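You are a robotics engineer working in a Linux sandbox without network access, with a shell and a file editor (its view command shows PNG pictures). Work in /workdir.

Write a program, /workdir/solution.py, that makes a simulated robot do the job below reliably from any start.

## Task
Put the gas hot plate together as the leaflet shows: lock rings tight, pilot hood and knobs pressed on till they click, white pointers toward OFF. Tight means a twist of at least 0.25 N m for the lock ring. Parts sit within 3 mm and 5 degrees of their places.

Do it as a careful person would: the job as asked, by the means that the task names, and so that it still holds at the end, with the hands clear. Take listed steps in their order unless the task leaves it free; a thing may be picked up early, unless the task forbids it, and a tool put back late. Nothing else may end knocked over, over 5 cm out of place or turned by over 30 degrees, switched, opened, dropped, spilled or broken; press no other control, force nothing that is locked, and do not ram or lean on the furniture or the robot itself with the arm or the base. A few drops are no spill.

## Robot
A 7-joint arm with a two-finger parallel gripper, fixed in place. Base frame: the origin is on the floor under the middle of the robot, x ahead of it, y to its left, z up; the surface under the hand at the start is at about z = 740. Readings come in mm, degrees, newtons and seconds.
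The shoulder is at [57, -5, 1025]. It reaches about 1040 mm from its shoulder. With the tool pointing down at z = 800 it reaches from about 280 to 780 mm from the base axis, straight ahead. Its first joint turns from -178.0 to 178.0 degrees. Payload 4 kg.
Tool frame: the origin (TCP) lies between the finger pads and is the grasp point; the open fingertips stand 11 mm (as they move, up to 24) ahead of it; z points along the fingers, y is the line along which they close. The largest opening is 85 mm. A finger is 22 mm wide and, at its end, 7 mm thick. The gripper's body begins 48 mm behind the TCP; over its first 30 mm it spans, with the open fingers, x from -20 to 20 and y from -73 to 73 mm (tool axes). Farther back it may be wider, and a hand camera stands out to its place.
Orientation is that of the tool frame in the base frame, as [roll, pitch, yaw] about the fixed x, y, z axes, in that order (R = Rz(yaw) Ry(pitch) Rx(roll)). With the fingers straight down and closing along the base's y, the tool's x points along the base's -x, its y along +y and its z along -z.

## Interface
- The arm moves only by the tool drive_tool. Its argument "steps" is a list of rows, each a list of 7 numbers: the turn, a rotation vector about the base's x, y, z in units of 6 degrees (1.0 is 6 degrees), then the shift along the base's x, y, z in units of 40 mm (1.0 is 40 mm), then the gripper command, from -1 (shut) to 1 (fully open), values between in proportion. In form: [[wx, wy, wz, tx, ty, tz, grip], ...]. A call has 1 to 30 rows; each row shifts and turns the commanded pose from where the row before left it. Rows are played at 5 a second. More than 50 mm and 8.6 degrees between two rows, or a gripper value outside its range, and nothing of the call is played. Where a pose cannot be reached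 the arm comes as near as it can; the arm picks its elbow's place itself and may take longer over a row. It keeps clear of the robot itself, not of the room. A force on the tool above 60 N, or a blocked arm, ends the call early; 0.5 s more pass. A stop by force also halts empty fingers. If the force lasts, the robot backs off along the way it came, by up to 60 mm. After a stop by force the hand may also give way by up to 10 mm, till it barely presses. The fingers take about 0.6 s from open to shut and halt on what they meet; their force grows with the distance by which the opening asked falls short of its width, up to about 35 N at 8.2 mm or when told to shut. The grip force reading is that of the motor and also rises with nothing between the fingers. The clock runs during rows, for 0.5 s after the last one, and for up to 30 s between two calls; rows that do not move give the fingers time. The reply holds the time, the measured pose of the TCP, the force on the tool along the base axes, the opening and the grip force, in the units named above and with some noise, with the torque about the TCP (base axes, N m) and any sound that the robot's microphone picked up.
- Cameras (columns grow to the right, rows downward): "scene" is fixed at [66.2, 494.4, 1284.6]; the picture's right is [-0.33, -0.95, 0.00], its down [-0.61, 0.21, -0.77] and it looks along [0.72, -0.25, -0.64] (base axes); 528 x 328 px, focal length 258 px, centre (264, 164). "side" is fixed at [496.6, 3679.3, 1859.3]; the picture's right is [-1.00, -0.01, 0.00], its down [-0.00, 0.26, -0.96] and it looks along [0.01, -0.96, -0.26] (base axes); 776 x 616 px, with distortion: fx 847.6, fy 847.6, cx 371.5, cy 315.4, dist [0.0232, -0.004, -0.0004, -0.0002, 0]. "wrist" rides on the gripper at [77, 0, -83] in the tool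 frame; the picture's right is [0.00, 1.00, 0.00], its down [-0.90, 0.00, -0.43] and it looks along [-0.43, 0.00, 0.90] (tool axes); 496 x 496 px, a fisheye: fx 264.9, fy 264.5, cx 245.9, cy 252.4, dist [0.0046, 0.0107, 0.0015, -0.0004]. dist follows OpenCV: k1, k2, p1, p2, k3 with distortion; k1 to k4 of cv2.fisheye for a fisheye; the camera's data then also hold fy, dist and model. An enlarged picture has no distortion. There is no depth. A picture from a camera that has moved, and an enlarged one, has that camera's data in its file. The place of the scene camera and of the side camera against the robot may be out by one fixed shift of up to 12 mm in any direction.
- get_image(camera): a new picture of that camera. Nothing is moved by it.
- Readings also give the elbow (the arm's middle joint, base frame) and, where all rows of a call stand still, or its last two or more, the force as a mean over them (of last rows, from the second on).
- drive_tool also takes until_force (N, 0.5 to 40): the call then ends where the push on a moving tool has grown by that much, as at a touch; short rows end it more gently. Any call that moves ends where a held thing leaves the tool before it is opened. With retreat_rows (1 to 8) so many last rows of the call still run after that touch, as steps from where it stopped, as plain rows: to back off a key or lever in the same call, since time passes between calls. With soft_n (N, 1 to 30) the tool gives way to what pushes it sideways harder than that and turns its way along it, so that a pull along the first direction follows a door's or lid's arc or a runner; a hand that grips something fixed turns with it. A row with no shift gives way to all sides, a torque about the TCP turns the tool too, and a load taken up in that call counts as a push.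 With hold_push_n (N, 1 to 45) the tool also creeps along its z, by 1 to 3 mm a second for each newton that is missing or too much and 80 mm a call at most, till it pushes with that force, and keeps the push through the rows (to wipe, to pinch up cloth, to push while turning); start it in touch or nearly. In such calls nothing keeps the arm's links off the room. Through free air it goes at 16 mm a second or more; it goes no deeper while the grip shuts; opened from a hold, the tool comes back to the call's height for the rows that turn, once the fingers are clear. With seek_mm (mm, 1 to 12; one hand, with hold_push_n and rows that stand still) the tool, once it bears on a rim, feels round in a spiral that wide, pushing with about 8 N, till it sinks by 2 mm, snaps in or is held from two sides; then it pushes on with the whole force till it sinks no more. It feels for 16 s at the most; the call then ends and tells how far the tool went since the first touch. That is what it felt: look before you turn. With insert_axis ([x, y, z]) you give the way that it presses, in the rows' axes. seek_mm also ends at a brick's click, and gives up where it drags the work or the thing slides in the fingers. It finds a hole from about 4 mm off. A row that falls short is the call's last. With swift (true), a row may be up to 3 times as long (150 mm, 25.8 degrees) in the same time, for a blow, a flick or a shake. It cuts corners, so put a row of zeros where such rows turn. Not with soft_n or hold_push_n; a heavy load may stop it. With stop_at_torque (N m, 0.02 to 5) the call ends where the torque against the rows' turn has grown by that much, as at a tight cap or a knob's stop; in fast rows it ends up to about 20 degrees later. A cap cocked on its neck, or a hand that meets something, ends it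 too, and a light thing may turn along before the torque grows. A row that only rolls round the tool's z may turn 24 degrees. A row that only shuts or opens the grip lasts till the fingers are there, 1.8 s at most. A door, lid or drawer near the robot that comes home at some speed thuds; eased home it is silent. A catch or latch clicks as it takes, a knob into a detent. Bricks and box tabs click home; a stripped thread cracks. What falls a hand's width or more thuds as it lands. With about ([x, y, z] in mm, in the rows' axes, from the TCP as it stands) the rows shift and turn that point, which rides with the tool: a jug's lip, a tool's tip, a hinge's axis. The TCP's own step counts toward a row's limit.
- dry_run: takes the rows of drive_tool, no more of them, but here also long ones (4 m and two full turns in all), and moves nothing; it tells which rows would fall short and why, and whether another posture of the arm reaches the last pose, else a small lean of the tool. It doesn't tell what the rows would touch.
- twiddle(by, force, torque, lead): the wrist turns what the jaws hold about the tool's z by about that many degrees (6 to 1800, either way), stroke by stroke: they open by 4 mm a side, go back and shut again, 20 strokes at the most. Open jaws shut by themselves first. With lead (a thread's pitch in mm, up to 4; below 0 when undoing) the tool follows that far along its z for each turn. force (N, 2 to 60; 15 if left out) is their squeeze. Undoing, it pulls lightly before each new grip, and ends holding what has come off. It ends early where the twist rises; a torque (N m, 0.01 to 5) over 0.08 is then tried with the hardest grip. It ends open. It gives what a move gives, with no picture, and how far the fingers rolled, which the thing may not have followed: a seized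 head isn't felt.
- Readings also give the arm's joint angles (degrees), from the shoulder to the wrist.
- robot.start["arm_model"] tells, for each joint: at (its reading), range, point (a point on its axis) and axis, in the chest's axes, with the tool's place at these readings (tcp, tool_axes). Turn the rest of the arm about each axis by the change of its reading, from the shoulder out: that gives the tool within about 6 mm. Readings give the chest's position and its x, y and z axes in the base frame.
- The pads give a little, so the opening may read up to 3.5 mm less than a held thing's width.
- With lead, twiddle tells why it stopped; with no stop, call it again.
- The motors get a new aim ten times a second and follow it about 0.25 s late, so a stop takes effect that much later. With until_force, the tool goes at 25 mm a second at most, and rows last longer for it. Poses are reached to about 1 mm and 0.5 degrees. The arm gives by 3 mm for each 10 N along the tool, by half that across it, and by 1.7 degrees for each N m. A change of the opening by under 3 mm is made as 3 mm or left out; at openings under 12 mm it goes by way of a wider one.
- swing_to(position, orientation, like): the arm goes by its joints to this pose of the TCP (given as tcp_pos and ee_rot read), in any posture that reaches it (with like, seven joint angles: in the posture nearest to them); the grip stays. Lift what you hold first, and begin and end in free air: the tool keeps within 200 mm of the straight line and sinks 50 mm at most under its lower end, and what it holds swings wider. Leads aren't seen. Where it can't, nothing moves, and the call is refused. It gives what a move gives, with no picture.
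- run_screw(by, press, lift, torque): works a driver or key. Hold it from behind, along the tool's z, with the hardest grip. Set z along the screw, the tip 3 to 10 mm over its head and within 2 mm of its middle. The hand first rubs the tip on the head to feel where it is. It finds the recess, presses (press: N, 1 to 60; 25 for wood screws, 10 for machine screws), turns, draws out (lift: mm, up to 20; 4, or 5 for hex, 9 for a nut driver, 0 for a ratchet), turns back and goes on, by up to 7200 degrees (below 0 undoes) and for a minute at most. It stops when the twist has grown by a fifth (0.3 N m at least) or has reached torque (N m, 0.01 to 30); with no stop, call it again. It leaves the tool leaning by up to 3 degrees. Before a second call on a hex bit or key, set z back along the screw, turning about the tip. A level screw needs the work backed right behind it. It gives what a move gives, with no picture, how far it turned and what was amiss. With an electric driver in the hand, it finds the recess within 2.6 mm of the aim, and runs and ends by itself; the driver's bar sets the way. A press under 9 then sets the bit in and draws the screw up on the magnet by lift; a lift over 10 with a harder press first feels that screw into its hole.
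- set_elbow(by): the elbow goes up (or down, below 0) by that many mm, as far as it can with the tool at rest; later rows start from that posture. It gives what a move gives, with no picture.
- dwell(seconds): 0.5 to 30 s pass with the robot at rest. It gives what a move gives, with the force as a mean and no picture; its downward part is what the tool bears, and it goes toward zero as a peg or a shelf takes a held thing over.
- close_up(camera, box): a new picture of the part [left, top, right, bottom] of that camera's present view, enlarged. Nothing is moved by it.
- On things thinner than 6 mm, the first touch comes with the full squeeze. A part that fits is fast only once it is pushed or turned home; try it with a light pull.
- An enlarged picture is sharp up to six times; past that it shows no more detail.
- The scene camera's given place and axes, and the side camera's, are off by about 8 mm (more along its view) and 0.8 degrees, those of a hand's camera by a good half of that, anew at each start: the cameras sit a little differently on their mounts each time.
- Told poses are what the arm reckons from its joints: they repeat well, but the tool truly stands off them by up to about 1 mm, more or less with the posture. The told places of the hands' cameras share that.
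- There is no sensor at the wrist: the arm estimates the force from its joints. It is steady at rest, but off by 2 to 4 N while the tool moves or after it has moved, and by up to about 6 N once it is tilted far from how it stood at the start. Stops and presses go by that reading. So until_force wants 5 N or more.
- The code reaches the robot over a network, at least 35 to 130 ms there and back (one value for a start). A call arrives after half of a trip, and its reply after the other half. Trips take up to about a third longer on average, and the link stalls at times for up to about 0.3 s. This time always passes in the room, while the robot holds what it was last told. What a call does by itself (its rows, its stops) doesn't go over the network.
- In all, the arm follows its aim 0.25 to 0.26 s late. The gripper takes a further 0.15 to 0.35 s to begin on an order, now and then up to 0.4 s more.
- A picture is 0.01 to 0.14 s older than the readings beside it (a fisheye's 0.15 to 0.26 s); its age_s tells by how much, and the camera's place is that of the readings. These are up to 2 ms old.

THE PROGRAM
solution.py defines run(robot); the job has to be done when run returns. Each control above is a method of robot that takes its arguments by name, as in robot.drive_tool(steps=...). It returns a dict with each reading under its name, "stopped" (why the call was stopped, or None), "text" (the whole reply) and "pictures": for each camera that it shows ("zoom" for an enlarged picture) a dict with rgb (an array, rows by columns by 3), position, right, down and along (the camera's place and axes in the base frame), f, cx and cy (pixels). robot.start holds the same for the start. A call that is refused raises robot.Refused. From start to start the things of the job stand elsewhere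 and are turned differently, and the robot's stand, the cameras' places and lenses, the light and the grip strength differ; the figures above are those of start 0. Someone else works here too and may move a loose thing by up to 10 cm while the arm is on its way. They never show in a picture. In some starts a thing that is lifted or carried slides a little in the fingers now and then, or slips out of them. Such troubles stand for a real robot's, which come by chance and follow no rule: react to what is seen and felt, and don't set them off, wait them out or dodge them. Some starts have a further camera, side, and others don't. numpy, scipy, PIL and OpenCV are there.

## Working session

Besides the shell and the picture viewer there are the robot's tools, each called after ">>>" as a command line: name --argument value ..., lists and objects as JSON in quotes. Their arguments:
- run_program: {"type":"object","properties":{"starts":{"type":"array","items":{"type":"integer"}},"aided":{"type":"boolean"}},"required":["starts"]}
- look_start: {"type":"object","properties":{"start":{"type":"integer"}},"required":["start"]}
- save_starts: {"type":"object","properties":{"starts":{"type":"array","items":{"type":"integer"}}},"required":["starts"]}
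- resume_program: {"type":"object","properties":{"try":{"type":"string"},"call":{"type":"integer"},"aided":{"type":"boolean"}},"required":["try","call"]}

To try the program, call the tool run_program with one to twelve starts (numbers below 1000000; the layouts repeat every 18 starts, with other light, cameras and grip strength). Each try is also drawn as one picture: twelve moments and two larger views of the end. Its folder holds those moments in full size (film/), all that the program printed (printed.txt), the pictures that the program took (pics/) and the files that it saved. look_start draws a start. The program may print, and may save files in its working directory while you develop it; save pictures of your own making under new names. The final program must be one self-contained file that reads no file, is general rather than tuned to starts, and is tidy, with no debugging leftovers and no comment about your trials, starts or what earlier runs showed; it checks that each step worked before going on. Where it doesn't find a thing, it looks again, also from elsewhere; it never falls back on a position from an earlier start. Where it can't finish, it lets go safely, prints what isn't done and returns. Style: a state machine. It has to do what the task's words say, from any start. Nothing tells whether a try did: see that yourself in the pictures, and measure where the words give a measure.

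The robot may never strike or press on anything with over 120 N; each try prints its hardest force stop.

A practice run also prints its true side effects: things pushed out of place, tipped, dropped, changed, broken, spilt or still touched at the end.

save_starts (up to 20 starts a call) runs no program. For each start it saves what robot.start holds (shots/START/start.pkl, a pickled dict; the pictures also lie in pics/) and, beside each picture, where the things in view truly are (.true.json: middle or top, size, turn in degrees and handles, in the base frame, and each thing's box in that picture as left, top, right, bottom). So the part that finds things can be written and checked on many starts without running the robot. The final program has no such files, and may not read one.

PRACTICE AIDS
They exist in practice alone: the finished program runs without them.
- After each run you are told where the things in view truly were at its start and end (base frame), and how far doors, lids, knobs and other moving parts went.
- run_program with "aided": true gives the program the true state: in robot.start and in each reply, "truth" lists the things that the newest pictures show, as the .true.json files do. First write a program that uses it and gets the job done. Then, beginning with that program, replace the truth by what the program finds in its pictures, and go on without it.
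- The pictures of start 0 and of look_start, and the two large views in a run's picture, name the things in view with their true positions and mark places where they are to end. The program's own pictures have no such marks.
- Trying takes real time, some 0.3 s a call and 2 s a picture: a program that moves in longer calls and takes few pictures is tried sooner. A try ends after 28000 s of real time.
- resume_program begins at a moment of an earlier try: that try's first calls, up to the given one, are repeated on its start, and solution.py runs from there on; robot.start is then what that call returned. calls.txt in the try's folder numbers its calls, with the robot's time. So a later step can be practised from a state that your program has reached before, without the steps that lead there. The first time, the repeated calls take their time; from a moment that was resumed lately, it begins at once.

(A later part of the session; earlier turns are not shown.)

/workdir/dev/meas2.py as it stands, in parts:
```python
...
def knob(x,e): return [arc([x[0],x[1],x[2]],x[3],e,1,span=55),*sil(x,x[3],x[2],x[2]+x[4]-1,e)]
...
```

>>> run_program --starts '[100,101,102,103,104,105,106,107,108,109,110,111]'

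```text
start 100: the program ran to its end; ended at 916 s after 495 calls; force stops 0; side effects: none; picture: runs/025_start100/film.png
truly, at the start (base frame, mm): gas hot plate middle [488.0, -438.0, 786.0], turned -140.0 degrees; drip bowl middle [607.0, -80.0, 748.0], turned -139.0 degrees; large burner head middle [235.0, -412.0, 752.0], turned -135.0 degrees; large burner cap middle [407.0, -238.0, 747.0], turned -145.0 degrees; pan grate middle [730.0, -240.0, 771.0], turned 20.0 degrees; drip bowl middle [201.0, -556.0, 748.0], turned -112.0 degrees; small burner head middle [502.0, -168.0, 752.0], turned -119.0 degrees; small burner cap middle [287.0, -357.0, 747.0], turned 15.0 degrees; pan grate middle [295.0, -716.0, 771.0], turned -40.0 degrees; lock ring middle [915.0, -176.0, 746.0], turned 58.0 degrees; gas knob middle [731.0, -8.0, 753.0], turned -150.0 degrees; lock ring middle [17.0, -690.0, 746.0], turned -94.0 degrees; gas knob middle [116.0, -720.0, 753.0], turned -61.0 degrees; pilot hood middle [332.0, -291.0, 749.0], turned -13.0 degrees
truly, at the end (base frame, mm): gas hot plate middle [488.0, -438.0, 786.0], turned -140.0 degrees; drip bowl middle [429.0, -511.0, 818.0], turned 171.0 degrees; large burner head middle [570.0, -392.0, 832.0], turned -110.0 degrees; large burner cap middle [570.0, -393.0, 844.0], turned -150.0 degrees; pan grate middle [569.0, -392.0, 833.0], turned -50.0 degrees; drip bowl middle [570.0, -392.0, 818.0], turned -56.0 degrees; small burner head middle [429.0, -511.0, 832.0], turned -154.0 degrees; small burner cap middle [429.0, -512.0, 844.0], turned 25.0 degrees; pan grate middle [428.0, -511.0, 833.0], turned -50.0 degrees; lock ring middle [570.0, -392.0, 819.0], turned 20.0 degrees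; gas knob middle [498.0, -307.0, 827.0], turned -140.0 degrees; lock ring middle [429.0, -511.0, 819.0], turned -69.0 degrees; gas knob middle [357.0, -425.0, 827.0], turned -140.0 degrees; pilot hood middle [499.0, -452.0, 825.0], turned 147.0 degrees
PICK: the pilot hood is not where it was
The hot plate is put together.

start 101: the program ran to its end; ended at 946 s after 507 calls; force stops 0; side effects: none; picture: runs/025_start101/film.png
truly, at the start (base frame, mm): gas hot plate middle [660.0, 40.0, 786.0], turned -90.0 degrees; drip bowl middle [524.0, 367.0, 748.0], turned 28.0 degrees; large burner head middle [443.0, -380.0, 752.0], turned 32.0 degrees; large burner cap middle [474.0, 128.0, 747.0], turned 4.0 degrees; pan grate middle [754.0, 337.0, 771.0], turned 6.0 degrees; drip bowl middle [608.0, -451.0, 748.0], turned -129.0 degrees; small burner head middle [452.0, 227.0, 752.0], turned -99.0 degrees; small burner cap middle [480.0, 15.0, 747.0], turned -3.0 degrees; pan grate middle [670.0, -247.0, 771.0], turned -87.0 degrees; lock ring middle [482.0, 533.0, 746.0], turned -83.0 degrees; gas knob middle [690.0, 549.0, 753.0], turned -139.0 degrees; lock ring middle [503.0, -272.0, 746.0], turned -106.0 degrees; gas knob middle [457.0, -113.0, 753.0], turned -63.0 degrees; pilot hood middle [537.0, -172.0, 749.0], turned -50.0 degrees
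truly, at the end (base frame, mm): gas hot plate middle [660.0, 40.0, 786.0], turned -90.0 degrees; drip bowl middle [679.0, 133.0, 818.0], turned 0.0 degrees; large burner head middle [678.0, 133.0, 832.0], turned 92.0 degrees; large burner cap middle [679.0, 133.0, 844.0], turned 4.0 degrees; pan grate middle [679.0, 133.0, 833.0], turned 0.0 degrees; drip bowl middle [679.0, -52.0, 818.0], turned -88.0 degrees; small burner head middle [679.0, -51.0, 832.0], turned -128.0 degrees; small burner cap middle [679.0, -51.0, 844.0], turned -3.0 degrees; pan grate middle [678.0, -51.0, 833.0], turned -90.0 degrees; lock ring middle [678.0, -52.0, 819.0], turned -142.0 degrees; gas knob middle [566.0, -51.0, 827.0], turned -90.0 degrees; lock ring middle [678.0, 132.0, 819.0], turned -78.0 degrees; gas knob middle [566.0, 133.0, 827.0], turned -90.0 degrees; pilot hood middle [678.0, 40.0, 825.0], turned -162.0 degrees
The hot plate is put together.

start 102: the program ran to its end; ended at 864 s after 488 calls; force stops 0; side effects: none; picture: runs/025_start102/film.png
truly, at the start (base frame, mm): gas hot plate middle [608.0, -65.0, 786.0], turned -97.0 degrees; drip bowl middle [449.0, 238.0, 748.0], turned -90.0 degrees; large burner head middle [392.0, -181.0, 752.0], turned -107.0 degrees; large burner cap middle [392.0, 11.0, 747.0], turned -177.0 degrees; pan grate middle [682.0, 260.0, 771.0], turned 146.0 degrees; drip bowl middle [471.0, -345.0, 748.0], turned -95.0 degrees; small burner head middle [367.0, 112.0, 752.0], turned 7.0 degrees; small burner cap middle [407.0, -95.0, 747.0], turned 118.0 degrees; pan grate middle [740.0, -380.0, 771.0], turned -118.0 degrees; lock ring middle [649.0, 483.0, 746.0], turned 38.0 degrees; gas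 knob middle [417.0, 365.0, 753.0], turned 20.0 degrees; lock ring middle [412.0, -539.0, 746.0], turned -110.0 degrees; gas knob middle [575.0, -490.0, 753.0], turned 155.0 degrees; pilot hood middle [426.0, 136.0, 749.0], turned -104.0 degrees
truly, at the end (base frame, mm): gas hot plate middle [608.0, -65.0, 786.0], turned -97.0 degrees; drip bowl middle [637.0, 24.0, 818.0], turned -128.0 degrees; large burner head middle [637.0, 24.0, 832.0], turned -70.0 degrees; large burner cap middle [637.0, 24.0, 844.0], turned -169.0 degrees; pan grate middle [636.0, 23.0, 833.0], turned 83.0 degrees; drip bowl middle [614.0, -159.0, 818.0], turned -73.0 degrees; small burner head middle [615.0, -159.0, 832.0], turned -30.0 degrees; small burner cap middle [615.0, -159.0, 844.0], turned 124.0 degrees; pan grate middle [614.0, -159.0, 833.0], turned -97.0 degrees; lock ring middle [637.0, 24.0, 819.0], turned -18.0 degrees; gas knob middle [525.0, 37.0, 827.0], turned -97.0 degrees; lock ring middle [614.0, -159.0, 819.0], turned -88.0 degrees; gas knob middle [503.0, -145.0, 827.0], turned -97.0 degrees; pilot hood middle [625.0, -68.0, 825.0], turned 174.0 degrees
PICK: the small burner cap is not where it was
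The hot plate is put together.

start 103: the program ran to its end; ended at 936 s after 522 calls; force stops 0; side effects: none; picture: runs/025_start103/film.png
truly, at the start (base frame, mm): gas hot plate middle [614.0, 311.0, 786.0], turned -51.0 degrees; drip bowl middle [295.0, 411.0, 748.0], turned -52.0 degrees; large burner head middle [541.0, 60.0, 752.0], turned -21.0 degrees; large burner cap middle [423.0, 197.0, 747.0], turned 103.0 degrees; pan grate middle [422.0, 607.0, 771.0], turned 124.0 degrees; drip bowl middle [746.0, 55.0, 748.0], turned -41.0 degrees; small burner head middle [361.0, 289.0, 752.0], turned -93.0 degrees; small burner cap middle [500.0, 141.0, 747.0], turned -16.0 degrees; pan grate middle [901.0, 173.0, 771.0], turned 122.0 degrees; lock ring middle [271.0, 644.0, 746.0], turned 132.0 degrees; gas knob middle [236.0, 523.0, 753.0], turned -167.0 degrees; lock ring middle [991.0, -40.0, 746.0], turned 83.0 degrees; gas knob middle [654.0, -41.0, 753.0], turned -106.0 degrees; pilot hood middle [277.0, 287.0, 749.0], turned -115.0 degrees
truly, at the end (base frame, mm): gas hot plate middle [614.0, 311.0, 786.0], turned -51.0 degrees; drip bowl middle [570.0, 395.0, 818.0], turned -92.0 degrees; large burner head middle [570.0, 395.0, 832.0], turned 19.0 degrees; large burner cap middle [571.0, 395.0, 844.0], turned 112.0 degrees; pan grate middle [570.0, 395.0, 833.0], turned 129.0 degrees; drip bowl middle [687.0, 251.0, 818.0], turned -15.0 degrees; small burner head middle [687.0, 252.0, 832.0], turned -113.0 degrees; small burner cap middle [688.0, 252.0, 844.0], turned -8.0 degrees; pan grate middle [687.0, 252.0, 833.0], turned 129.0 degrees; lock ring middle [570.0, 394.0, 819.0], turned 142.0 degrees;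 gas knob middle [483.0, 323.0, 827.0], turned -51.0 degrees; lock ring middle [687.0, 252.0, 819.0], turned 88.0 degrees; gas knob middle [600.0, 181.0, 827.0], turned -51.0 degrees; pilot hood middle [628.0, 323.0, 825.0], turned -155.0 degrees
SEAT: the part has slipped from the fingers
PICK: the part has slipped from the fingers
The hot plate is put together.

start 104: the program ran to its end; ended at 991 s after 510 calls; force stops 0; side effects: none; picture: runs/025_start104/film.png
truly, at the start (base frame, mm): gas hot plate middle [611.0, -52.0, 786.0], turned -89.0 degrees; drip bowl middle [418.0, 257.0, 748.0], turned -88.0 degrees; large burner head middle [401.0, -181.0, 752.0], turned -81.0 degrees; large burner cap middle [402.0, 64.0, 747.0], turned -41.0 degrees; pan grate middle [666.0, 234.0, 771.0], turned 167.0 degrees; drip bowl middle [443.0, -339.0, 748.0], turned -95.0 degrees; small burner head middle [529.0, 250.0, 752.0], turned -140.0 degrees; small burner cap middle [439.0, -52.0, 747.0], turned -31.0 degrees; pan grate middle [670.0, -351.0, 771.0], turned 154.0 degrees; lock ring middle [508.0, 383.0, 746.0], turned -65.0 degrees; gas knob middle [428.0, 421.0, 753.0], turned 68.0 degrees; lock ring middle [484.0, -457.0, 746.0], turned -110.0 degrees; gas knob middle [401.0, -468.0, 753.0], turned 154.0 degrees; pilot hood middle [522.0, 168.0, 749.0], turned 136.0 degrees
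truly, at the end (base frame, mm): gas hot plate middle [611.0, -52.0, 786.0], turned -89.0 degrees; drip bowl middle [629.0, 41.0, 818.0], turned -116.0 degrees; large burner head middle [629.0, 40.0, 832.0], turned -51.0 degrees; large burner cap middle [629.0, 41.0, 844.0], turned -55.0 degrees; pan grate middle [629.0, 41.0, 833.0], turned -179.0 degrees; drip bowl middle [630.0, -144.0, 818.0], turned -64.0 degrees; small burner head middle [631.0, -144.0, 832.0], turned -154.0 degrees; small burner cap middle [631.0, -144.0, 844.0], turned -45.0 degrees; pan grate middle [630.0, -143.0, 833.0], turned -179.0 degrees; lock ring middle [628.0, 40.0, 819.0], turned -171.0 degrees; gas knob middle [516.0, 39.0, 827.0], turned -89.0 degrees; lock ring middle [630.0, -144.0, 819.0], turned -98.0 degrees; gas knob middle [518.0, -145.0, 827.0], turned -89.0 degrees; pilot hood middle [629.0, -52.0, 825.0], turned 164.0 degrees
SEAT: the small burner head does not sit well in the fingers
The hot plate is put together.

start 105: the program ran to its end; ended at 918 s after 516 calls; force stops 0; side effects: none; picture: runs/025_start105/film.png
truly, at the start (base frame, mm): gas hot plate middle [595.0, 26.0, 786.0], turned 91.0 degrees; drip bowl middle [432.0, 316.0, 748.0], turned -93.0 degrees; large burner head middle [393.0, -165.0, 752.0], turned -176.0 degrees; large burner cap middle [416.0, -3.0, 747.0], turned -90.0 degrees; pan grate middle [750.0, 360.0, 771.0], turned 161.0 degrees; drip bowl middle [450.0, -307.0, 748.0], turned -11.0 degrees; small burner head middle [422.0, 142.0, 752.0], turned 33.0 degrees; small burner cap middle [402.0, -84.0, 747.0], turned 94.0 degrees; pan grate middle [685.0, -285.0, 771.0], turned 96.0 degrees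; lock ring middle [564.0, 333.0, 746.0], turned 11.0 degrees; gas knob middle [572.0, 471.0, 753.0], turned -64.0 degrees; lock ring middle [440.0, -430.0, 746.0], turned 33.0 degrees; gas knob middle [526.0, -480.0, 753.0], turned 9.0 degrees; pilot hood middle [363.0, -8.0, 749.0], turned 6.0 degrees
truly, at the end (base frame, mm): gas hot plate middle [595.0, 26.0, 786.0], turned 91.0 degrees; drip bowl middle [576.0, 118.0, 818.0], turned -122.0 degrees; large burner head middle [579.0, -66.0, 832.0], turned -159.0 degrees; large burner cap middle [579.0, -67.0, 844.0], turned -104.0 degrees; pan grate middle [575.0, 117.0, 833.0], turned -179.0 degrees; drip bowl middle [579.0, -67.0, 818.0], turned 21.0 degrees; small burner head middle [575.0, 118.0, 832.0], turned 34.0 degrees; small burner cap middle [576.0, 118.0, 844.0], turned 125.0 degrees; pan grate middle [579.0, -67.0, 833.0], turned 91.0 degrees; lock ring middle [576.0, 118.0, 819.0], turned -18.0 degrees; gas knob middle [688.0, 120.0, 827.0], turned 91.0 degrees; lock ring middle [579.0, -66.0, 819.0], turned 49.0 degrees; gas knob middle [691.0, -64.0, 827.0], turned 90.0 degrees; pilot hood middle [577.0, 26.0, 825.0], turned -131.0 degrees
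PICK: the drip bowl is not where it was
The hot plate is put together.

start 106: the program ran to its end; ended at 1071 s after 551 calls; force stops 0; side effects: none; picture: runs/025_start106/film.png
truly, at the start (base frame, mm): gas hot plate middle [731.0, 111.0, 786.0], turned -86.0 degrees; drip bowl middle [518.0, 307.0, 748.0], turned 89.0 degrees; large burner head middle [682.0, -129.0, 752.0], turned 81.0 degrees; large burner cap middle [543.0, 140.0, 747.0], turned -68.0 degrees; pan grate middle [730.0, 400.0, 771.0], turned -90.0 degrees; drip bowl middle [552.0, -242.0, 748.0], turned -97.0 degrees; small burner head middle [518.0, 415.0, 752.0], turned -116.0 degrees; small burner cap middle [548.0, -63.0, 747.0], turned -11.0 degrees; pan grate middle [841.0, -254.0, 771.0], turned 140.0 degrees; lock ring middle [656.0, 561.0, 746.0], turned 82.0 degrees; gas knob middle [611.0, 437.0, 753.0], turned -25.0 degrees; lock ring middle [495.0, -378.0, 746.0], turned -146.0 degrees; gas knob middle [617.0, -397.0, 753.0], turned 40.0 degrees; pilot hood middle [511.0, 60.0, 749.0], turned -3.0 degrees
truly, at the end (base frame, mm): gas hot plate middle [732.0, 111.0, 786.0], turned -86.0 degrees; drip bowl middle [742.0, 204.0, 818.0], turned 87.0 degrees; large burner head middle [744.0, 204.0, 832.0], turned 174.0 degrees; large burner cap middle [744.0, 203.0, 844.0], turned -64.0 degrees; pan grate middle [744.0, 205.0, 833.0], turned -86.0 degrees; drip bowl middle [756.0, 20.0, 818.0], turned -93.0 degrees; small burner head middle [756.0, 20.0, 832.0], turned -158.0 degrees; small burner cap middle [757.0, 19.0, 844.0], turned -8.0 degrees; pan grate middle [755.0, 21.0, 833.0], turned -176.0 degrees; lock ring middle [743.0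, 204.0, 819.0], turned 24.0 degrees; gas knob middle [644.0, 13.0, 827.0], turned -86.0 degrees; lock ring middle [756.0, 20.0, 819.0], turned -114.0 degrees; gas knob middle [632.0, 196.0, 827.0], turned -86.0 degrees; pilot hood middle [749.0, 112.0, 825.0], turned 167.0 degrees
PICK: the part has slipped from the fingers
PICK: the part has slipped from the fingers
The hot plate is put together.

start 107: the program ran to its end; ended at 924 s after 512 calls; force stops 0; side effects: none; picture: runs/025_start107/film.png
truly, at the start (base frame, mm): gas hot plate middle [706.0, 105.0, 786.0], turned -92.0 degrees; drip bowl middle [579.0, 406.0, 748.0], turned -95.0 degrees; large burner head middle [631.0, -290.0, 752.0], turned 85.0 degrees; large burner cap middle [518.0, 150.0, 747.0], turned 48.0 degrees; pan grate middle [775.0, 424.0, 771.0], turned -37.0 degrees; drip bowl middle [615.0, -168.0, 748.0], turned -104.0 degrees; small burner head middle [507.0, 262.0, 752.0], turned 58.0 degrees; small burner cap middle [519.0, -20.0, 747.0], turned 179.0 degrees; pan grate middle [788.0, -307.0, 771.0], turned -91.0 degrees; lock ring middle [698.0, 577.0, 746.0], turned 170.0 degrees; gas knob middle [498.0, 522.0, 753.0], turned -175.0 degrees; lock ring middle [529.0, -303.0, 746.0], turned -175.0 degrees; gas knob middle [760.0, -122.0, 753.0], turned -81.0 degrees; pilot hood middle [483.0, 359.0, 749.0], turned -134.0 degrees
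truly, at the end (base frame, mm): gas hot plate middle [706.0, 105.0, 786.0], turned -92.0 degrees; drip bowl middle [726.0, 198.0, 818.0], turned -98.0 degrees; large burner head middle [727.0, 197.0, 832.0], turned 128.0 degrees; large burner cap middle [727.0, 197.0, 844.0], turned 46.0 degrees; pan grate middle [721.0, 13.0, 833.0], turned -92.0 degrees; drip bowl middle [721.0, 14.0, 818.0], turned -75.0 degrees; small burner head middle [721.0, 13.0, 832.0], turned 46.0 degrees; small burner cap middle [722.0, 13.0, 844.0], turned 177.0 degrees; pan grate middle [727.0, 197.0, 833.0], turned -92.0 degrees; lock ring middle [726.0, 197.0, 819.0], turned 132.0 degrees; gas knob middle [614.0, 200.0, 827.0], turned -91.0 degrees; lock ring middle [721.0, 13.0, 819.0], turned -164.0 degrees; gas knob middle [609.0, 16.0, 827.0], turned -92.0 degrees; pilot hood middle [724.0, 105.0, 825.0], turned -166.0 degrees
PICK: the small burner head is not where it was
The hot plate is put together.

start 108: the program ran to its end; ended at 1105 s after 558 calls; force stops 0; side effects: none; picture: runs/025_start108/film.png
truly, at the start (base frame, mm): gas hot plate middle [691.0, 48.0, 786.0], turned -86.0 degrees; drip bowl middle [535.0, 330.0, 748.0], turned -87.0 degrees; large burner head middle [498.0, -112.0, 752.0], turned -151.0 degrees; large burner cap middle [502.0, 144.0, 747.0], turned -104.0 degrees; pan grate middle [756.0, 435.0, 771.0], turned -18.0 degrees; drip bowl middle [565.0, -240.0, 748.0], turned -174.0 degrees; small burner head middle [480.0, 223.0, 752.0], turned -89.0 degrees; small burner cap middle [508.0, -10.0, 747.0], turned -126.0 degrees; pan grate middle [733.0, -246.0, 771.0], turned -89.0 degrees; lock ring middle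 [535.0, 476.0, 746.0], turned 120.0 degrees; gas knob middle [605.0, 462.0, 753.0], turned -2.0 degrees; lock ring middle [515.0, -486.0, 746.0], turned -108.0 degrees; gas knob middle [781.0, -392.0, 753.0], turned 37.0 degrees
truly, at the end (base frame, mm): gas hot plate middle [692.0, 48.0, 786.0], turned -86.0 degrees; drip bowl middle [702.0, 141.0, 818.0], turned -113.0 degrees; large burner head middle [703.0, 141.0, 832.0], turned -121.0 degrees; large burner cap middle [704.0, 141.0, 844.0], turned -100.0 degrees; pan grate middle [704.0, 141.0, 833.0], turned -86.0 degrees; drip bowl middle [716.0, -42.0, 818.0], turned -156.0 degrees; small burner head middle [717.0, -43.0, 832.0], turned -130.0 degrees; small burner cap middle [717.0, -43.0, 844.0], turned -136.0 degrees; pan grate middle [716.0, -44.0, 833.0], turned -86.0 degrees; lock ring middle [703.0, 141.0, 819.0], turned 94.0 degrees; gas knob middle [591.0, 133.0, 827.0], turned -86.0 degrees; lock ring middle [716.0, -43.0, 819.0], turned -92.0 degrees; gas knob middle [604.0, -51.0, 827.0], turned -86.0 degrees; pilot hood middle [709.0, 49.0, 825.0], turned 167.0 degrees
PICK: the part has slipped from the fingers
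PICK: the gas knob is not where it was
The hot plate is put together.

start 109: the program ran to its end; ended at 829 s after 452 calls; force stops 0; side effects: none; picture: runs/025_start109/film.png
truly, at the start (base frame, mm): gas hot plate middle [602.0, -4.0, 786.0], turned -90.0 degrees; drip bowl middle [398.0, 301.0, 748.0], turned 89.0 degrees; large burner head middle [419.0, -180.0, 752.0], turned -96.0 degrees; large burner cap middle [519.0, 257.0, 747.0], turned -52.0 degrees; pan grate middle [673.0, 319.0, 771.0], turned 23.0 degrees; drip bowl middle [481.0, -289.0, 748.0], turned -91.0 degrees; small burner head middle [429.0, 417.0, 752.0], turned 1.0 degrees; small burner cap middle [419.0, -8.0, 747.0], turned -147.0 degrees; pan grate middle [677.0, -329.0, 771.0], turned -165.0 degrees; lock ring middle [475.0, 488.0, 746.0], turned 114.0 degrees; gas knob middle [573.0, 472.0, 753.0], turned -64.0 degrees; lock ring middle [430.0, -440.0, 746.0], turned -44.0 degrees; gas knob middle [624.0, -491.0, 753.0], turned -151.0 degrees; pilot hood middle [400.0, -71.0, 749.0], turned 96.0 degrees
truly, at the end (base frame, mm): gas hot plate middle [602.0, -4.0, 786.0], turned -90.0 degrees; drip bowl middle [622.0, 89.0, 818.0], turned 60.0 degrees; large burner head middle [621.0, 88.0, 832.0], turned -66.0 degrees; large burner cap middle [621.0, 89.0, 844.0], turned -81.0 degrees; pan grate middle [620.0, 88.0, 833.0], turned 0.0 degrees; drip bowl middle [621.0, -96.0, 818.0], turned -62.0 degrees; small burner head middle [621.0, -96.0, 832.0], turned -59.0 degrees; small burner cap middle [621.0, -96.0, 844.0], turned -162.0 degrees; pan grate middle [619.0, -95.0, 833.0], turned 180.0 degrees; lock ring middle [621.0, 88.0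, 819.0], turned 67.0 degrees; gas knob middle [509.0, 89.0, 827.0], turned -90.0 degrees; lock ring middle [620.0, -96.0, 819.0], turned -30.0 degrees; gas knob middle [508.0, -95.0, 827.0], turned -90.0 degrees; pilot hood middle [620.0, -4.0, 825.0], turned 166.0 degrees
The hot plate is put together.

start 110: the program ran to its end; ended at 920 s after 525 calls; force stops 0; side effects: none; picture: runs/025_start110/film.png
truly, at the start (base frame, mm): gas hot plate middle [720.0, -11.0, 786.0], turned -93.0 degrees; drip bowl middle [523.0, 297.0, 748.0], turned -84.0 degrees; large burner head middle [490.0, -99.0, 752.0], turned -18.0 degrees; large burner cap middle [478.0, 46.0, 747.0], turned -149.0 degrees; pan grate middle [761.0, 294.0, 771.0], turned 27.0 degrees; drip bowl middle [507.0, -325.0, 748.0], turned -92.0 degrees; small burner head middle [522.0, 183.0, 752.0], turned 91.0 degrees; small burner cap middle [630.0, -250.0, 747.0], turned -120.0 degrees; pan grate middle [802.0, -321.0, 771.0], turned 2.0 degrees; lock ring middle [604.0, 429.0, 746.0], turned 61.0 degrees; lock ring middle [556.0, -488.0, 746.0], turned 171.0 degrees; gas knob middle [498.0, -179.0, 753.0], turned -61.0 degrees; pilot hood middle [559.0, 58.0, 749.0], turned -115.0 degrees
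truly, at the end (base frame, mm): gas hot plate middle [720.0, -11.0, 786.0], turned -93.0 degrees; drip bowl middle [744.0, 80.0, 818.0], turned -101.0 degrees; large burner head middle [743.0, 79.0, 832.0], turned 8.0 degrees; large burner cap middle [744.0, 79.0, 844.0], turned -137.0 degrees; pan grate middle [732.0, -104.0, 833.0], turned -3.0 degrees; drip bowl middle [733.0, -104.0, 818.0], turned -69.0 degrees; small burner head middle [732.0, -104.0, 832.0], turned 73.0 degrees; small burner cap middle [733.0, -104.0, 844.0], turned -49.0 degrees; pan grate middle [743.0, 80.0, 833.0], turned -3.0 degrees; lock ring middle [743.0, 80.0, 819.0], turned 10.0 degrees; gas knob middle [621.0, -98.0, 827.0], turned -93.0 degrees; lock ring middle [733.0, -104.0, 819.0], turned -163.0 degrees; gas knob middle [631.0, 86.0, 827.0], turned -93.0 degrees; pilot hood middle [738.0, -12.0, 825.0], turned 119.0 degrees
The hot plate is put together.

start 111: the program ran to its end; ended at 875 s after 477 calls; force stops 0; side effects: none; picture: runs/025_start111/film.png
truly, at the start (base frame, mm): gas hot plate middle [688.0, 56.0, 786.0], turned -84.0 degrees; drip bowl middle [541.0, 361.0, 748.0], turned -99.0 degrees; large burner head middle [449.0, -100.0, 752.0], turned -88.0 degrees; large burner cap middle [424.0, 156.0, 747.0], turned 180.0 degrees; pan grate middle [728.0, 404.0, 771.0], turned 166.0 degrees; drip bowl middle [503.0, -235.0, 748.0], turned -90.0 degrees; small burner head middle [444.0, 248.0, 752.0], turned -84.0 degrees; small burner cap middle [502.0, 31.0, 747.0], turned 84.0 degrees; pan grate middle [794.0, -287.0, 771.0], turned 118.0 degrees; lock ring middle [470.0, 525.0, 746.0], turned 50.0 degrees; gas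 knob middle [565.0, 476.0, 753.0], turned -96.0 degrees; lock ring middle [446.0, -359.0, 746.0], turned -156.0 degrees; gas knob middle [621.0, -415.0, 753.0], turned -167.0 degrees; pilot hood middle [518.0, 164.0, 749.0], turned 85.0 degrees
truly, at the end (base frame, mm): gas hot plate middle [688.0, 56.0, 786.0], turned -84.0 degrees; drip bowl middle [696.0, 150.0, 818.0], turned -124.0 degrees; large burner head middle [697.0, 150.0, 832.0], turned -67.0 degrees; large burner cap middle [697.0, 150.0, 844.0], turned 157.0 degrees; pan grate middle [697.0, 150.0, 833.0], turned -174.0 degrees; drip bowl middle [716.0, -33.0, 818.0], turned -67.0 degrees; small burner head middle [717.0, -34.0, 832.0], turned -123.0 degrees; small burner cap middle [717.0, -34.0, 844.0], turned 76.0 degrees; pan grate middle [717.0, -34.0, 833.0], turned -174.0 degrees; lock ring middle [696.0, 150.0, 819.0], turned -6.0 degrees; gas knob middle [585.0, 137.0, 827.0], turned -83.0 degrees; lock ring middle [716.0, -33.0, 819.0], turned -139.0 degrees; gas knob middle [605.0, -45.0, 827.0], turned -83.0 degrees; pilot hood middle [706.0, 58.0, 825.0], turned 169.0 degrees
The hot plate is put together.
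```

```bash
cd /workdir && ls runs/025_start104 | head; ls runs/025_start104/film | tail -4; cat runs/025_start104/printed.txt; for s in 100 101 102 103 104 105 106 107 108 109 110 111; do echo -n "$s:$(grep -c twiddle runs/025_start$s/calls.txt) "; done
```

```text
calls.txt
film
film.png
pics
printed.txt
solution.py
08_427s.png
09_627s.png
10_859s.png
11_991s.png
SEAT: the small burner head does not sit well in the fingers
The hot plate is put together.
100:4 101:4 102:4 103:4 104:5 105:4 106:4 107:4 108:4 109:4 110:4 111:4 
```

View /workdir/runs/025_start106/film.png

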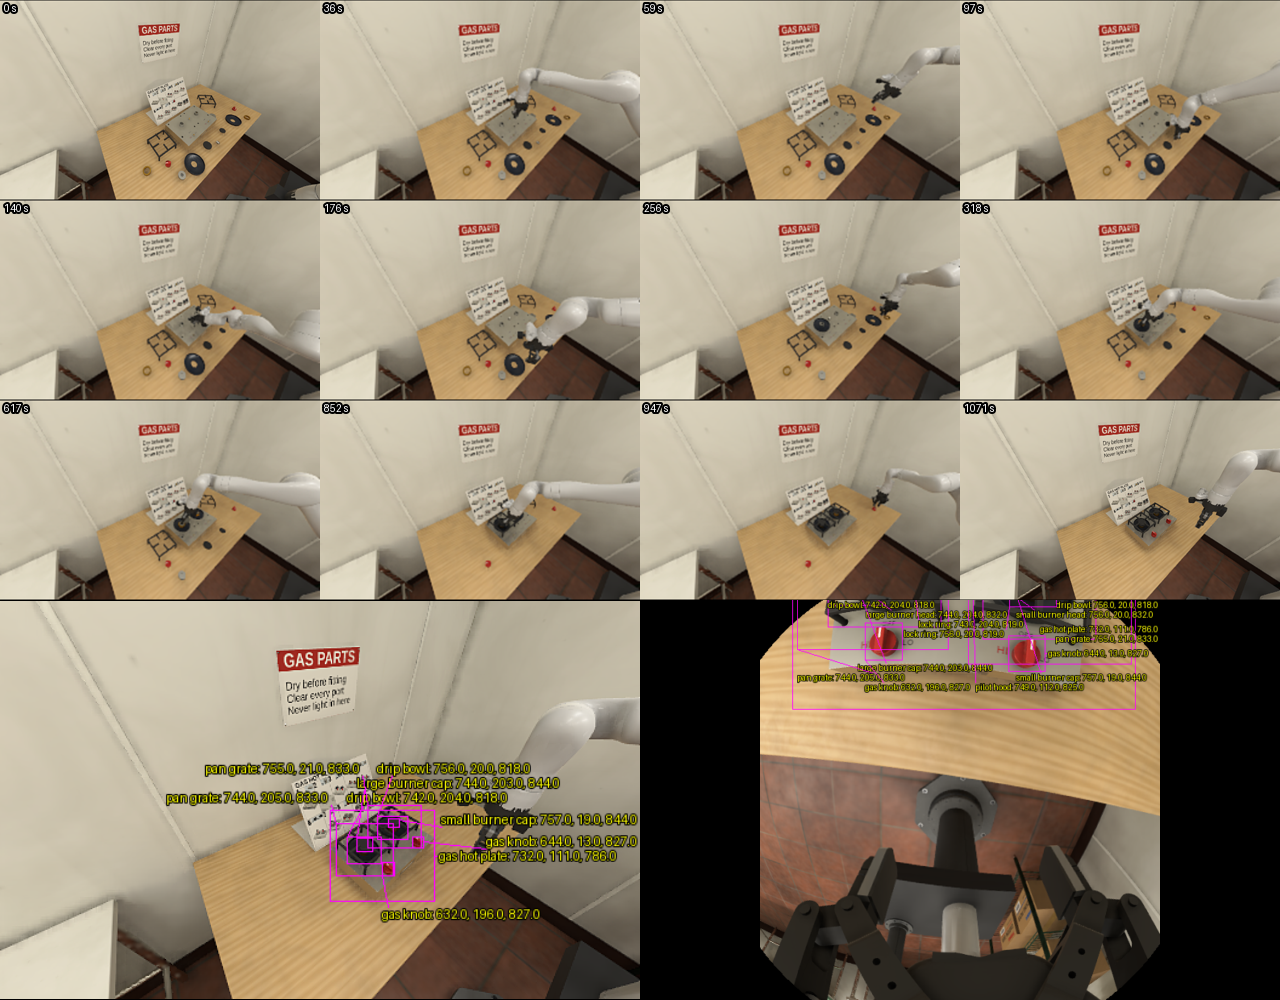

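```bash
cd /workdir/dev && cat > final_check.py <<'E'
import numpy as np
# plate x y yaw | bowl, Lhead, Lcap, grate(+yaw), bowl, Shead, Scap, grate(+yaw), ring, knob(+yaw), ring, knob(+yaw), hood
D={
100:"488 -438 -140|429 -511,570 -392,570 -393,569 -392 -50,570 -392,429 -511,429 -512,428 -511 -50,570 -392,498 -307 -140,429 -511,357 -425 -140,499 -452",
101:"660 40 -90|679 133,678 133,679 133,679 133 0,679 -52,679 -51,679 -51,678 -51 -90,678 -52,566 -51 -90,678 132,566 133 -90,678 40",
102:"608 -65 -97|637 24,637 24,637 24,636 23 83,614 -159,615 -159,615 -159,614 -159 -97,637 24,525 37 -97,614 -159,503 -145 -97,625 -68",
103:"614 311 -51|570 395,570 395,571 395,570 395 129,687 251,687 252,688 252,687 252 129,570 394,483 323 -51,687 252,600 181 -51,628 323",
104:"611 -52 -89|629 41,629 40,629 41,629 41 -179,630 -144,631 -144,631 -144,630 -143 -179,628 40,516 39 -89,630 -144,518 -145 -89,629 -52",
105:"595 26 91|576 118,579 -66,579 -67,575 117 -179,579 -67,575 118,576 118,579 -67 91,576 118,688 120 91,579 -66,691 -64 90,577 26",
106:"732 111 -86|742 204,744 204,744 203,744 205 -86,756 20,756 20,757 19,755 21 -176,743 204,644 13 -86,756 20,632 196 -86,749 112",
107:"706 105 -92|726 198,727 197,727 197,721 13 -92,721 14,721 13,722 13,727 197 -92,726 197,614 200 -91,721 13,609 16 -92,724 105",
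108:"692 48 -86|702 141,703 141,704 141,704 141 -86,716 -42,717 -43,717 -43,716 -44 -86,703 141,591 133 -86,716 -43,604 -51 -86,709 49",
109:"602 -4 -90|622 89,621 88,621 89,620 88 0,621 -96,621 -96,621 -96,619 -95 180,621 88,509 89 -90,620 -96,508 -95 -90,620 -4",
110:"720 -11 -93|744 80,743 79,744 79,732 -104 -3,733 -104,732 -104,733 -104,743 80 -3,743 80,621 -98 -93,733 -104,631 86 -93,738 -12",
111:"688 56 -84|696 150,697 150,697 150,697 150 -174,716 -33,717 -34,717 -34,717 -34 -174,696 150,585 137 -83,716 -33,605 -45 -83,706 58"}
L,S=[(-92,0)],[(92,0)]; K=[(-92,-112),(92,-112)]
P=[L+S,L,L,L+S,L+S,S,S,L+S,L+S,K,L+S,K,[(0,0)]]
for s,t in D.items():
    a,b=t.split('|'); x,y,w=map(float,a.split()); c,n=np.cos(np.radians(w)),np.sin(np.radians(w)); R=np.array([[c,-n],[n,c]]); d=[];t_=[]
    for places,r in zip(P,b.split(',')):
        v=list(map(float,r.split())); q=(np.array(v[:2])-[x,y])@R-[0,18.3]; d.append(min(np.hypot(*(q-p)) for p in places))
        if len(v)>2: per=360 if places is K else 90; t_.append(abs((v[2]-w+per/2)%per-per/2))
    print(s,f'worst {max(d):.1f} mm {max(t_):.0f} deg',end=' | ')
E
python3 final_check.py; cd ..; echo; cmp solution.py runs/025_start111/solution.py && echo same; grep -n "#" solution.py | grep -v -- "-----" | cut -c1-150 | head -40
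```

```text
100 worst 1.5 mm 0 deg | 101 worst 1.2 mm 0 deg | 102 worst 1.8 mm 0 deg | 103 worst 2.1 mm 0 deg | 104 worst 1.5 mm 0 deg | 105 worst 1.0 mm 1 deg | 106 worst 1.8 mm 0 deg | 107 worst 2.3 mm 1 deg | 108 worst 1.8 mm 0 deg | 109 worst 2.0 mm 0 deg | 110 worst 1.5 mm 0 deg | 111 worst 1.3 mm 1 deg | 
same
269:    steady: bool = True       # whether the part can be fitted from this grip
278:    spacing: float = 1.5      # between the edge points that are looked for
280:    level: float = 0.0        # height of the section by which it is known from above
282:    symmetry: float = 0.0     # the turn that maps it on itself; 0 for any
284:    tilts: tuple = tuple(range(0, 181, 15))   # at which it may come to lie; at the first it is laid out
285:    glossy: bool = False      # whether much of it may show light though it is dark
370:# What shows of a cap or a head only when it lies upside down, with the share of its edges that proves it.
375:# The plate's frame: origin under the pilot pin on the top face, the knobs on the side of -y.
397:    seat: float               # above the socket's origin
399:    slack: float              # how far above its seat it may stop and yet have gone on
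401:    turns: tuple = ALL_ROUND  # the ways round that the part may go on
1044:        self.hold = None          # the pose, in the tool frame, of the part that is held
1195:FAR = 30.0                    # gaps wider than this are all alike
1210:        self.mistaken = []        # sightings that proved false from close by
1211:        self.spots = []           # places where there is known to be table
1308:SPARE = 16.0                  # by how much the jaws open wider than a part
1309:FLOOR = 40.0                  # ways stay this high over the table, above any small part that was moved
1344:    target: Pose              # the easiest of the targets
1533:TABLE = 740.0                 # as the task tells it; the plate's top is then felt
1535:TOUCH = 8.0                   # N
1537:THREAD_START = 2.5            # a ring that sinks nearer than this to its seat has not met the thread
1569:        self.target = None        # the pose that the present step's part is to end in
1570:        self.part_look = self.plate_look = None   # the aims and pictures that show what a slip has changed
1571:        self.suspects = []        # where a lost part may be
1572:        self.disturbed = set()    # kinds of which one may lie in any way
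1573:        self.fastenings = None    # tries that are left to make the part fast, once it is on its socket
1575:        self.unsure = []          # fitted parts that neither clicked nor came tight
```

>>> run_program --starts '[112,113,114,115,116,117]'

```text
start 112: the program ran to its end; ended at 816 s after 464 calls; force stops 0; side effects: none; picture: runs/026_start112/film.png
truly, at the start (base frame, mm): gas hot plate middle [741.0, -15.0, 786.0], turned 86.0 degrees; drip bowl middle [519.0, 281.0, 748.0], turned -85.0 degrees; large burner head middle [538.0, -116.0, 752.0], turned -64.0 degrees; large burner cap middle [497.0, 91.0, 747.0], turned -8.0 degrees; pan grate middle [766.0, 365.0, 771.0], turned -53.0 degrees; drip bowl middle [541.0, -286.0, 748.0], turned -89.0 degrees; small burner head middle [482.0, 163.0, 752.0], turned -83.0 degrees; small burner cap middle [514.0, -30.0, 747.0], turned -22.0 degrees; pan grate middle [755.0, -394.0, 771.0], turned 56.0 degrees; lock ring middle [614.0, 399.0, 746.0], turned -162.0 degrees; gas knob middle [495.0, 433.0, 753.0], turned 87.0 degrees; lock ring middle [546.0, -483.0, 746.0], turned 19.0 degrees; gas knob middle [536.0, -411.0, 753.0], turned 166.0 degrees; pilot hood middle [474.0, -193.0, 749.0], turned 52.0 degrees
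truly, at the end (base frame, mm): gas hot plate middle [741.0, -15.0, 786.0], turned 86.0 degrees; drip bowl middle [717.0, -105.0, 818.0], turned -134.0 degrees; large burner head middle [717.0, -106.0, 832.0], turned -53.0 degrees; large burner cap middle [717.0, -106.0, 844.0], turned -26.0 degrees; pan grate middle [730.0, 78.0, 833.0], turned -94.0 degrees; drip bowl middle [730.0, 79.0, 818.0], turned -63.0 degrees; small burner head middle [730.0, 78.0, 832.0], turned -88.0 degrees; small burner cap middle [731.0, 78.0, 844.0], turned -12.0 degrees; pan grate middle [717.0, -105.0, 833.0], turned 86.0 degrees; lock ring middle [730.0, 78.0, 819.0], turned 178.0 degrees; gas knob middle [841.0, 69.0, 827.0], turned 86.0 degrees; lock ring middle [716.0, -106.0, 819.0], turned 45.0 degrees; gas knob middle [828.0, -114.0, 827.0], turned 86.0 degrees; pilot hood middle [723.0, -14.0, 825.0], turned 173.0 degrees
The hot plate is put together.

start 113: the program ran to its end; ended at 912 s after 521 calls; force stops 0; side effects: none; picture: runs/026_start113/film.png
truly, at the start (base frame, mm): gas hot plate middle [676.0, -13.0, 786.0], turned -93.0 degrees; drip bowl middle [478.0, 281.0, 748.0], turned -90.0 degrees; large burner head middle [492.0, -170.0, 752.0], turned -102.0 degrees; large burner cap middle [454.0, 89.0, 747.0], turned -65.0 degrees; pan grate middle [750.0, 283.0, 771.0], turned -83.0 degrees; drip bowl middle [473.0, -290.0, 748.0], turned -82.0 degrees; small burner head middle [579.0, 246.0, 752.0], turned -82.0 degrees; small burner cap middle [471.0, -84.0, 747.0], turned 108.0 degrees; pan grate middle [712.0, -353.0, 771.0], turned 102.0 degrees; lock ring middle [470.0, 426.0, 746.0], turned -6.0 degrees; gas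 knob middle [645.0, 497.0, 753.0], turned -148.0 degrees; lock ring middle [513.0, -520.0, 746.0], turned 114.0 degrees; gas knob middle [435.0, -437.0, 753.0], turned -175.0 degrees; pilot hood middle [423.0, -22.0, 749.0], turned -179.0 degrees
truly, at the end (base frame, mm): gas hot plate middle [676.0, -13.0, 786.0], turned -92.0 degrees; drip bowl middle [697.0, 80.0, 818.0], turned -122.0 degrees; large burner head middle [698.0, 78.0, 832.0], turned -74.0 degrees; large burner cap middle [699.0, 78.0, 844.0], turned -67.0 degrees; pan grate middle [690.0, -106.0, 833.0], turned -93.0 degrees; drip bowl middle [690.0, -105.0, 818.0], turned -52.0 degrees; small burner head middle [691.0, -105.0, 832.0], turned -145.0 degrees; small burner cap middle [691.0, -106.0, 844.0], turned 120.0 degrees; pan grate middle [698.0, 78.0, 833.0], turned 88.0 degrees; lock ring middle [698.0, 79.0, 819.0], turned -53.0 degrees; gas knob middle [586.0, 83.0, 827.0], turned -93.0 degrees; lock ring middle [690.0, -105.0, 819.0], turned 138.0 degrees; gas knob middle [578.0, -100.0, 827.0], turned -93.0 degrees; pilot hood middle [694.0, -13.0, 825.0], turned 160.0 degrees
PICK: the pilot hood is not where it was
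The hot plate is put together.

start 114: the program ran to its end; ended at 3725 s after 2796 calls; force stops 0; side effects: none; picture: runs/026_start114/film.png
truly, at the start (base frame, mm): gas hot plate middle [733.0, -35.0, 786.0], turned -85.0 degrees; drip bowl middle [563.0, 239.0, 748.0], turned -93.0 degrees; large burner head middle [542.0, -227.0, 752.0], turned -90.0 degrees; large burner cap middle [533.0, 63.0, 747.0], turned 134.0 degrees; pan grate middle [841.0, 272.0, 771.0], turned 22.0 degrees; drip bowl middle [552.0, -366.0, 748.0], turned -94.0 degrees; small burner head middle [515.0, 370.0, 752.0], turned 35.0 degrees; small burner cap middle [490.0, -105.0, 747.0], turned -74.0 degrees; pan grate middle [766.0, -365.0, 771.0], turned -89.0 degrees; lock ring middle [566.0, 469.0, 746.0], turned 60.0 degrees; gas knob middle [667.0, 312.0, 753.0], turned 101.0 degrees; lock ring middle [711.0, -497.0, 746.0], turned -13.0 degrees; gas knob middle [552.0, -507.0, 753.0], turned -108.0 degrees; pilot hood middle [484.0, -38.0, 749.0], turned -3.0 degrees
truly, at the end (base frame, mm): gas hot plate middle [733.0, -35.0, 786.0], turned -85.0 degrees; drip bowl middle [563.0, 239.0, 748.0], turned -93.0 degrees; large burner head middle [542.0, -227.0, 752.0], turned -90.0 degrees; large burner cap middle [533.0, 63.0, 747.0], turned 134.0 degrees; pan grate middle [841.0, 272.0, 771.0], turned 22.0 degrees; drip bowl middle [552.0, -366.0, 748.0], turned -94.0 degrees; small burner head middle [515.0, 370.0, 752.0], turned 35.0 degrees; small burner cap middle [490.0, -105.0, 747.0], turned -74.0 degrees; pan grate middle [766.0, -365.0, 771.0], turned -89.0 degrees; lock ring middle [566.0, 469.0, 746.0], turned 60.0 degrees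; gas knob middle [667.0, 312.0, 753.0], turned 101.0 degrees; lock ring middle [711.0, -497.0, 746.0], turned -13.0 degrees; gas knob middle [552.0, -507.0, 753.0], turned -108.0 degrees; pilot hood middle [510.0, -21.0, 749.0], turned 179.0 degrees
SEAT: the pilot hood does not go onto its place
SEAT: the pilot hood does not go onto its place
SEAT: the pilot hood does not go onto its place
SEAT: the pilot hood does not go onto its place
SEAT: the pilot hood does not go onto its place
SEAT: the pilot hood does not go onto its place
SEAT: the pilot hood does not go onto its place
SEAT: the pilot hood does not go onto its place
SEAT: the pilot hood does not go onto its place
SEAT: the pilot hood does not go onto its place
SEAT: the pilot hood does not go onto its place
SEAT: the pilot hood does not go onto its place
SEAT: the pilot hood does not go onto its place
SEAT: the pilot hood does not go onto its place
SEAT: the pilot hood does not go onto its place
SEAT: the pilot hood does not go onto its place
SEAT: the pilot hood does not go onto its place
SEAT: the pilot hood does not go onto its place
SEAT: the pilot hood does not go onto its place
SEAT: the pilot hood does not go onto its place
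SEAT: the pilot hood does not go onto its place
PICK: the pilot hood is not where it was
PICK: the fingers met something
PICK: the pilot hood is not where it was
Not done: pilot hood, drip bowl, drip bowl, lock ring, lock ring, large burner head, small burner head, large burner cap, small burner cap, pan grate, pan grate, gas knob, gas knob

start 115: the program ran to its end; ended at 1342 s after 592 calls; force stops 0; side effects: none; picture: runs/026_start115/film.png
truly, at the start (base frame, mm): gas hot plate middle [627.0, 59.0, 786.0], turned -91.0 degrees; drip bowl middle [462.0, 335.0, 748.0], turned -89.0 degrees; large burner head middle [399.0, -100.0, 752.0], turned -61.0 degrees; large burner cap middle [382.0, 146.0, 747.0], turned -104.0 degrees; pan grate middle [687.0, 424.0, 771.0], turned -68.0 degrees; drip bowl middle [481.0, -242.0, 748.0], turned -11.0 degrees; small burner head middle [404.0, 224.0, 752.0], turned -79.0 degrees; small burner cap middle [437.0, 2.0, 747.0], turned -93.0 degrees; pan grate middle [647.0, -225.0, 771.0], turned -92.0 degrees; lock ring middle [402.0, 445.0, 746.0], turned -157.0 degrees; gas knob middle [394.0, 540.0, 753.0], turned -77.0 degrees; lock ring middle [413.0, -379.0, 746.0], turned 60.0 degrees; gas knob middle [757.0, -345.0, 753.0], turned -95.0 degrees; pilot hood middle [427.0, 77.0, 749.0], turned 125.0 degrees; leaflet middle [908.0, 97.0, 873.0], turned -88.0 degrees
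truly, at the end (base frame, mm): gas hot plate middle [627.0, 59.0, 786.0], turned -91.0 degrees; drip bowl middle [649.0, 151.0, 818.0], turned -121.0 degrees; large burner head middle [647.0, 150.0, 832.0], turned -33.0 degrees; large burner cap middle [382.0, 146.0, 747.0], turned -104.0 degrees; pan grate middle [687.0, 424.0, 771.0], turned -68.0 degrees; drip bowl middle [644.0, -33.0, 818.0], turned 15.0 degrees; small burner head middle [479.0, 98.0, 754.0], turned -90.0 degrees; small burner cap middle [437.0, 2.0, 747.0], turned -93.0 degrees; pan grate middle [647.0, -225.0, 771.0], turned -92.0 degrees; lock ring middle [643.0, -34.0, 819.0], turned 139.0 degrees; gas knob middle [394.0, 540.0, 753.0], turned -77.0 degrees; lock ring middle [648.0, 150.0, 819.0], turned 82.0 degrees; gas knob middle [757.0, -345.0, 753.0], turned -95.0 degrees; pilot hood middle [645.0, 58.0, 825.0], turned -79.0 degrees
SEAT: stopped in row 10: the held thing left the tool; the commanded pose is now the measured one
LOCATE: the small burner head lies where the hand cannot take it
LOCATE: the small burner head lies where the hand cannot take it
LOCATE: the small burner head lies where the hand cannot take it
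LOCATE: the small burner head lies where the hand cannot take it
LOCATE: the small burner head lies where the hand cannot take it
LOCATE: the small burner head lies where the hand cannot take it
LOCATE: the small burner head lies where the hand cannot take it
LOCATE: the small burner head lies where the hand cannot take it
LOCATE: the small burner head lies where the hand cannot take it
LOCATE: the small burner head lies where the hand cannot take it
LOCATE: the small burner head lies where the hand cannot take it
LOCATE: the small burner head lies where the hand cannot take it
LOCATE: the small burner head lies where the hand cannot take it
LOCATE: the small burner head lies where the hand cannot take it
LOCATE: the small burner head lies where the hand cannot take it
LOCATE: the small burner head lies where the hand cannot take it
LOCATE: the small burner head lies where the hand cannot take it
LOCATE: the small burner head lies where the hand cannot take it
LOCATE: the small burner head lies where the hand cannot take it
LOCATE: the small burner head lies where the hand cannot take it
LOCATE: the small burner head lies where the hand cannot take it
LOCATE: the small burner head lies where the hand cannot take it
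LOCATE: the small burner head lies where the hand cannot take it
Not done: small burner head, large burner cap, small burner cap, pan grate, pan grate, gas knob, gas knob

start 116: the program ran to its end; ended at 896 s after 496 calls; force stops 0; side effects: none; picture: runs/026_start116/film.png
truly, at the start (base frame, mm): gas hot plate middle [654.0, 118.0, 786.0], turned 94.0 degrees; drip bowl middle [511.0, 435.0, 748.0], turned -90.0 degrees; large burner head middle [394.0, -73.0, 752.0], turned -5.0 degrees; large burner cap middle [442.0, 173.0, 747.0], turned -166.0 degrees; pan grate middle [777.0, 484.0, 771.0], turned -119.0 degrees; drip bowl middle [453.0, -230.0, 748.0], turned 76.0 degrees; small burner head middle [423.0, 271.0, 752.0], turned -90.0 degrees; small burner cap middle [460.0, 78.0, 747.0], turned -89.0 degrees; pan grate middle [646.0, -221.0, 771.0], turned 105.0 degrees; lock ring middle [544.0, 546.0, 746.0], turned -9.0 degrees; gas knob middle [460.0, 537.0, 753.0], turned -11.0 degrees; lock ring middle [459.0, -437.0, 746.0], turned 29.0 degrees; gas knob middle [480.0, -367.0, 753.0], turned -12.0 degrees; pilot hood middle [428.0, -12.0, 749.0], turned 149.0 degrees
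truly, at the end (base frame, mm): gas hot plate middle [654.0, 118.0, 786.0], turned 94.0 degrees; drip bowl middle [629.0, 209.0, 818.0], turned -128.0 degrees; large burner head middle [643.0, 25.0, 832.0], turned 15.0 degrees; large burner cap middle [643.0, 25.0, 844.0], turned 168.0 degrees; pan grate middle [629.0, 209.0, 833.0], turned -176.0 degrees; drip bowl middle [642.0, 25.0, 818.0], turned 127.0 degrees; small burner head middle [630.0, 209.0, 832.0], turned -72.0 degrees; small burner cap middle [630.0, 210.0, 844.0], turned -85.0 degrees; pan grate middle [643.0, 25.0, 833.0], turned 94.0 degrees; lock ring middle [630.0, 209.0, 819.0], turned -51.0 degrees; gas knob middle [741.0, 217.0, 827.0], turned 94.0 degrees; lock ring middle [643.0, 25.0, 819.0], turned 90.0 degrees; gas knob middle [754.0, 33.0, 827.0], turned 94.0 degrees; pilot hood middle [636.0, 117.0, 825.0], turned -177.0 degrees
PICK: the small burner head is not where it was
The hot plate is put together.

start 117: the program ran to its end; ended at 1122 s after 563 calls; force stops 0; side effects: none; picture: runs/026_start117/film.png
truly, at the start (base frame, mm): gas hot plate middle [715.0, 115.0, 786.0], turned -96.0 degrees; drip bowl middle [651.0, 457.0, 748.0], turned -84.0 degrees; large burner head middle [490.0, -323.0, 752.0], turned 132.0 degrees; large burner cap middle [505.0, 158.0, 747.0], turned 41.0 degrees; pan grate middle [863.0, 490.0, 771.0], turned 82.0 degrees; drip bowl middle [539.0, -156.0, 748.0], turned -89.0 degrees; small burner head middle [500.0, 282.0, 752.0], turned -146.0 degrees; small burner cap middle [509.0, 28.0, 747.0], turned 95.0 degrees; pan grate middle [794.0, -265.0, 771.0], turned -176.0 degrees; lock ring middle [542.0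, 510.0, 746.0], turned 81.0 degrees; gas knob middle [552.0, 609.0, 753.0], turned -5.0 degrees; lock ring middle [671.0, -397.0, 746.0], turned -170.0 degrees; gas knob middle [632.0, -310.0, 753.0], turned -104.0 degrees; pilot hood middle [713.0, -111.0, 749.0], turned -2.0 degrees
truly, at the end (base frame, mm): gas hot plate middle [715.0, 115.0, 786.0], turned -96.0 degrees; drip bowl middle [744.0, 205.0, 818.0], turned -137.0 degrees; large burner head middle [743.0, 205.0, 832.0], turned -174.0 degrees; large burner cap middle [743.0, 205.0, 844.0], turned 49.0 degrees; pan grate middle [723.0, 22.0, 833.0], turned 84.0 degrees; drip bowl middle [723.0, 22.0, 818.0], turned -63.0 degrees; small burner head middle [723.0, 22.0, 832.0], turned -167.0 degrees; small burner cap middle [724.0, 22.0, 844.0], turned 103.0 degrees; pan grate middle [743.0, 204.0, 833.0], turned 174.0 degrees; lock ring middle [743.0, 205.0, 819.0], turned 45.0 degrees; gas knob middle [632.0, 217.0, 827.0], turned -96.0 degrees; lock ring middle [722.0, 22.0, 819.0], turned -177.0 degrees; gas knob middle [611.0, 34.0, 827.0], turned -96.0 degrees; pilot hood middle [733.0, 113.0, 825.0], turned -155.0 degrees
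SEAT: the part has slipped from the fingers
The hot plate is put together.
```

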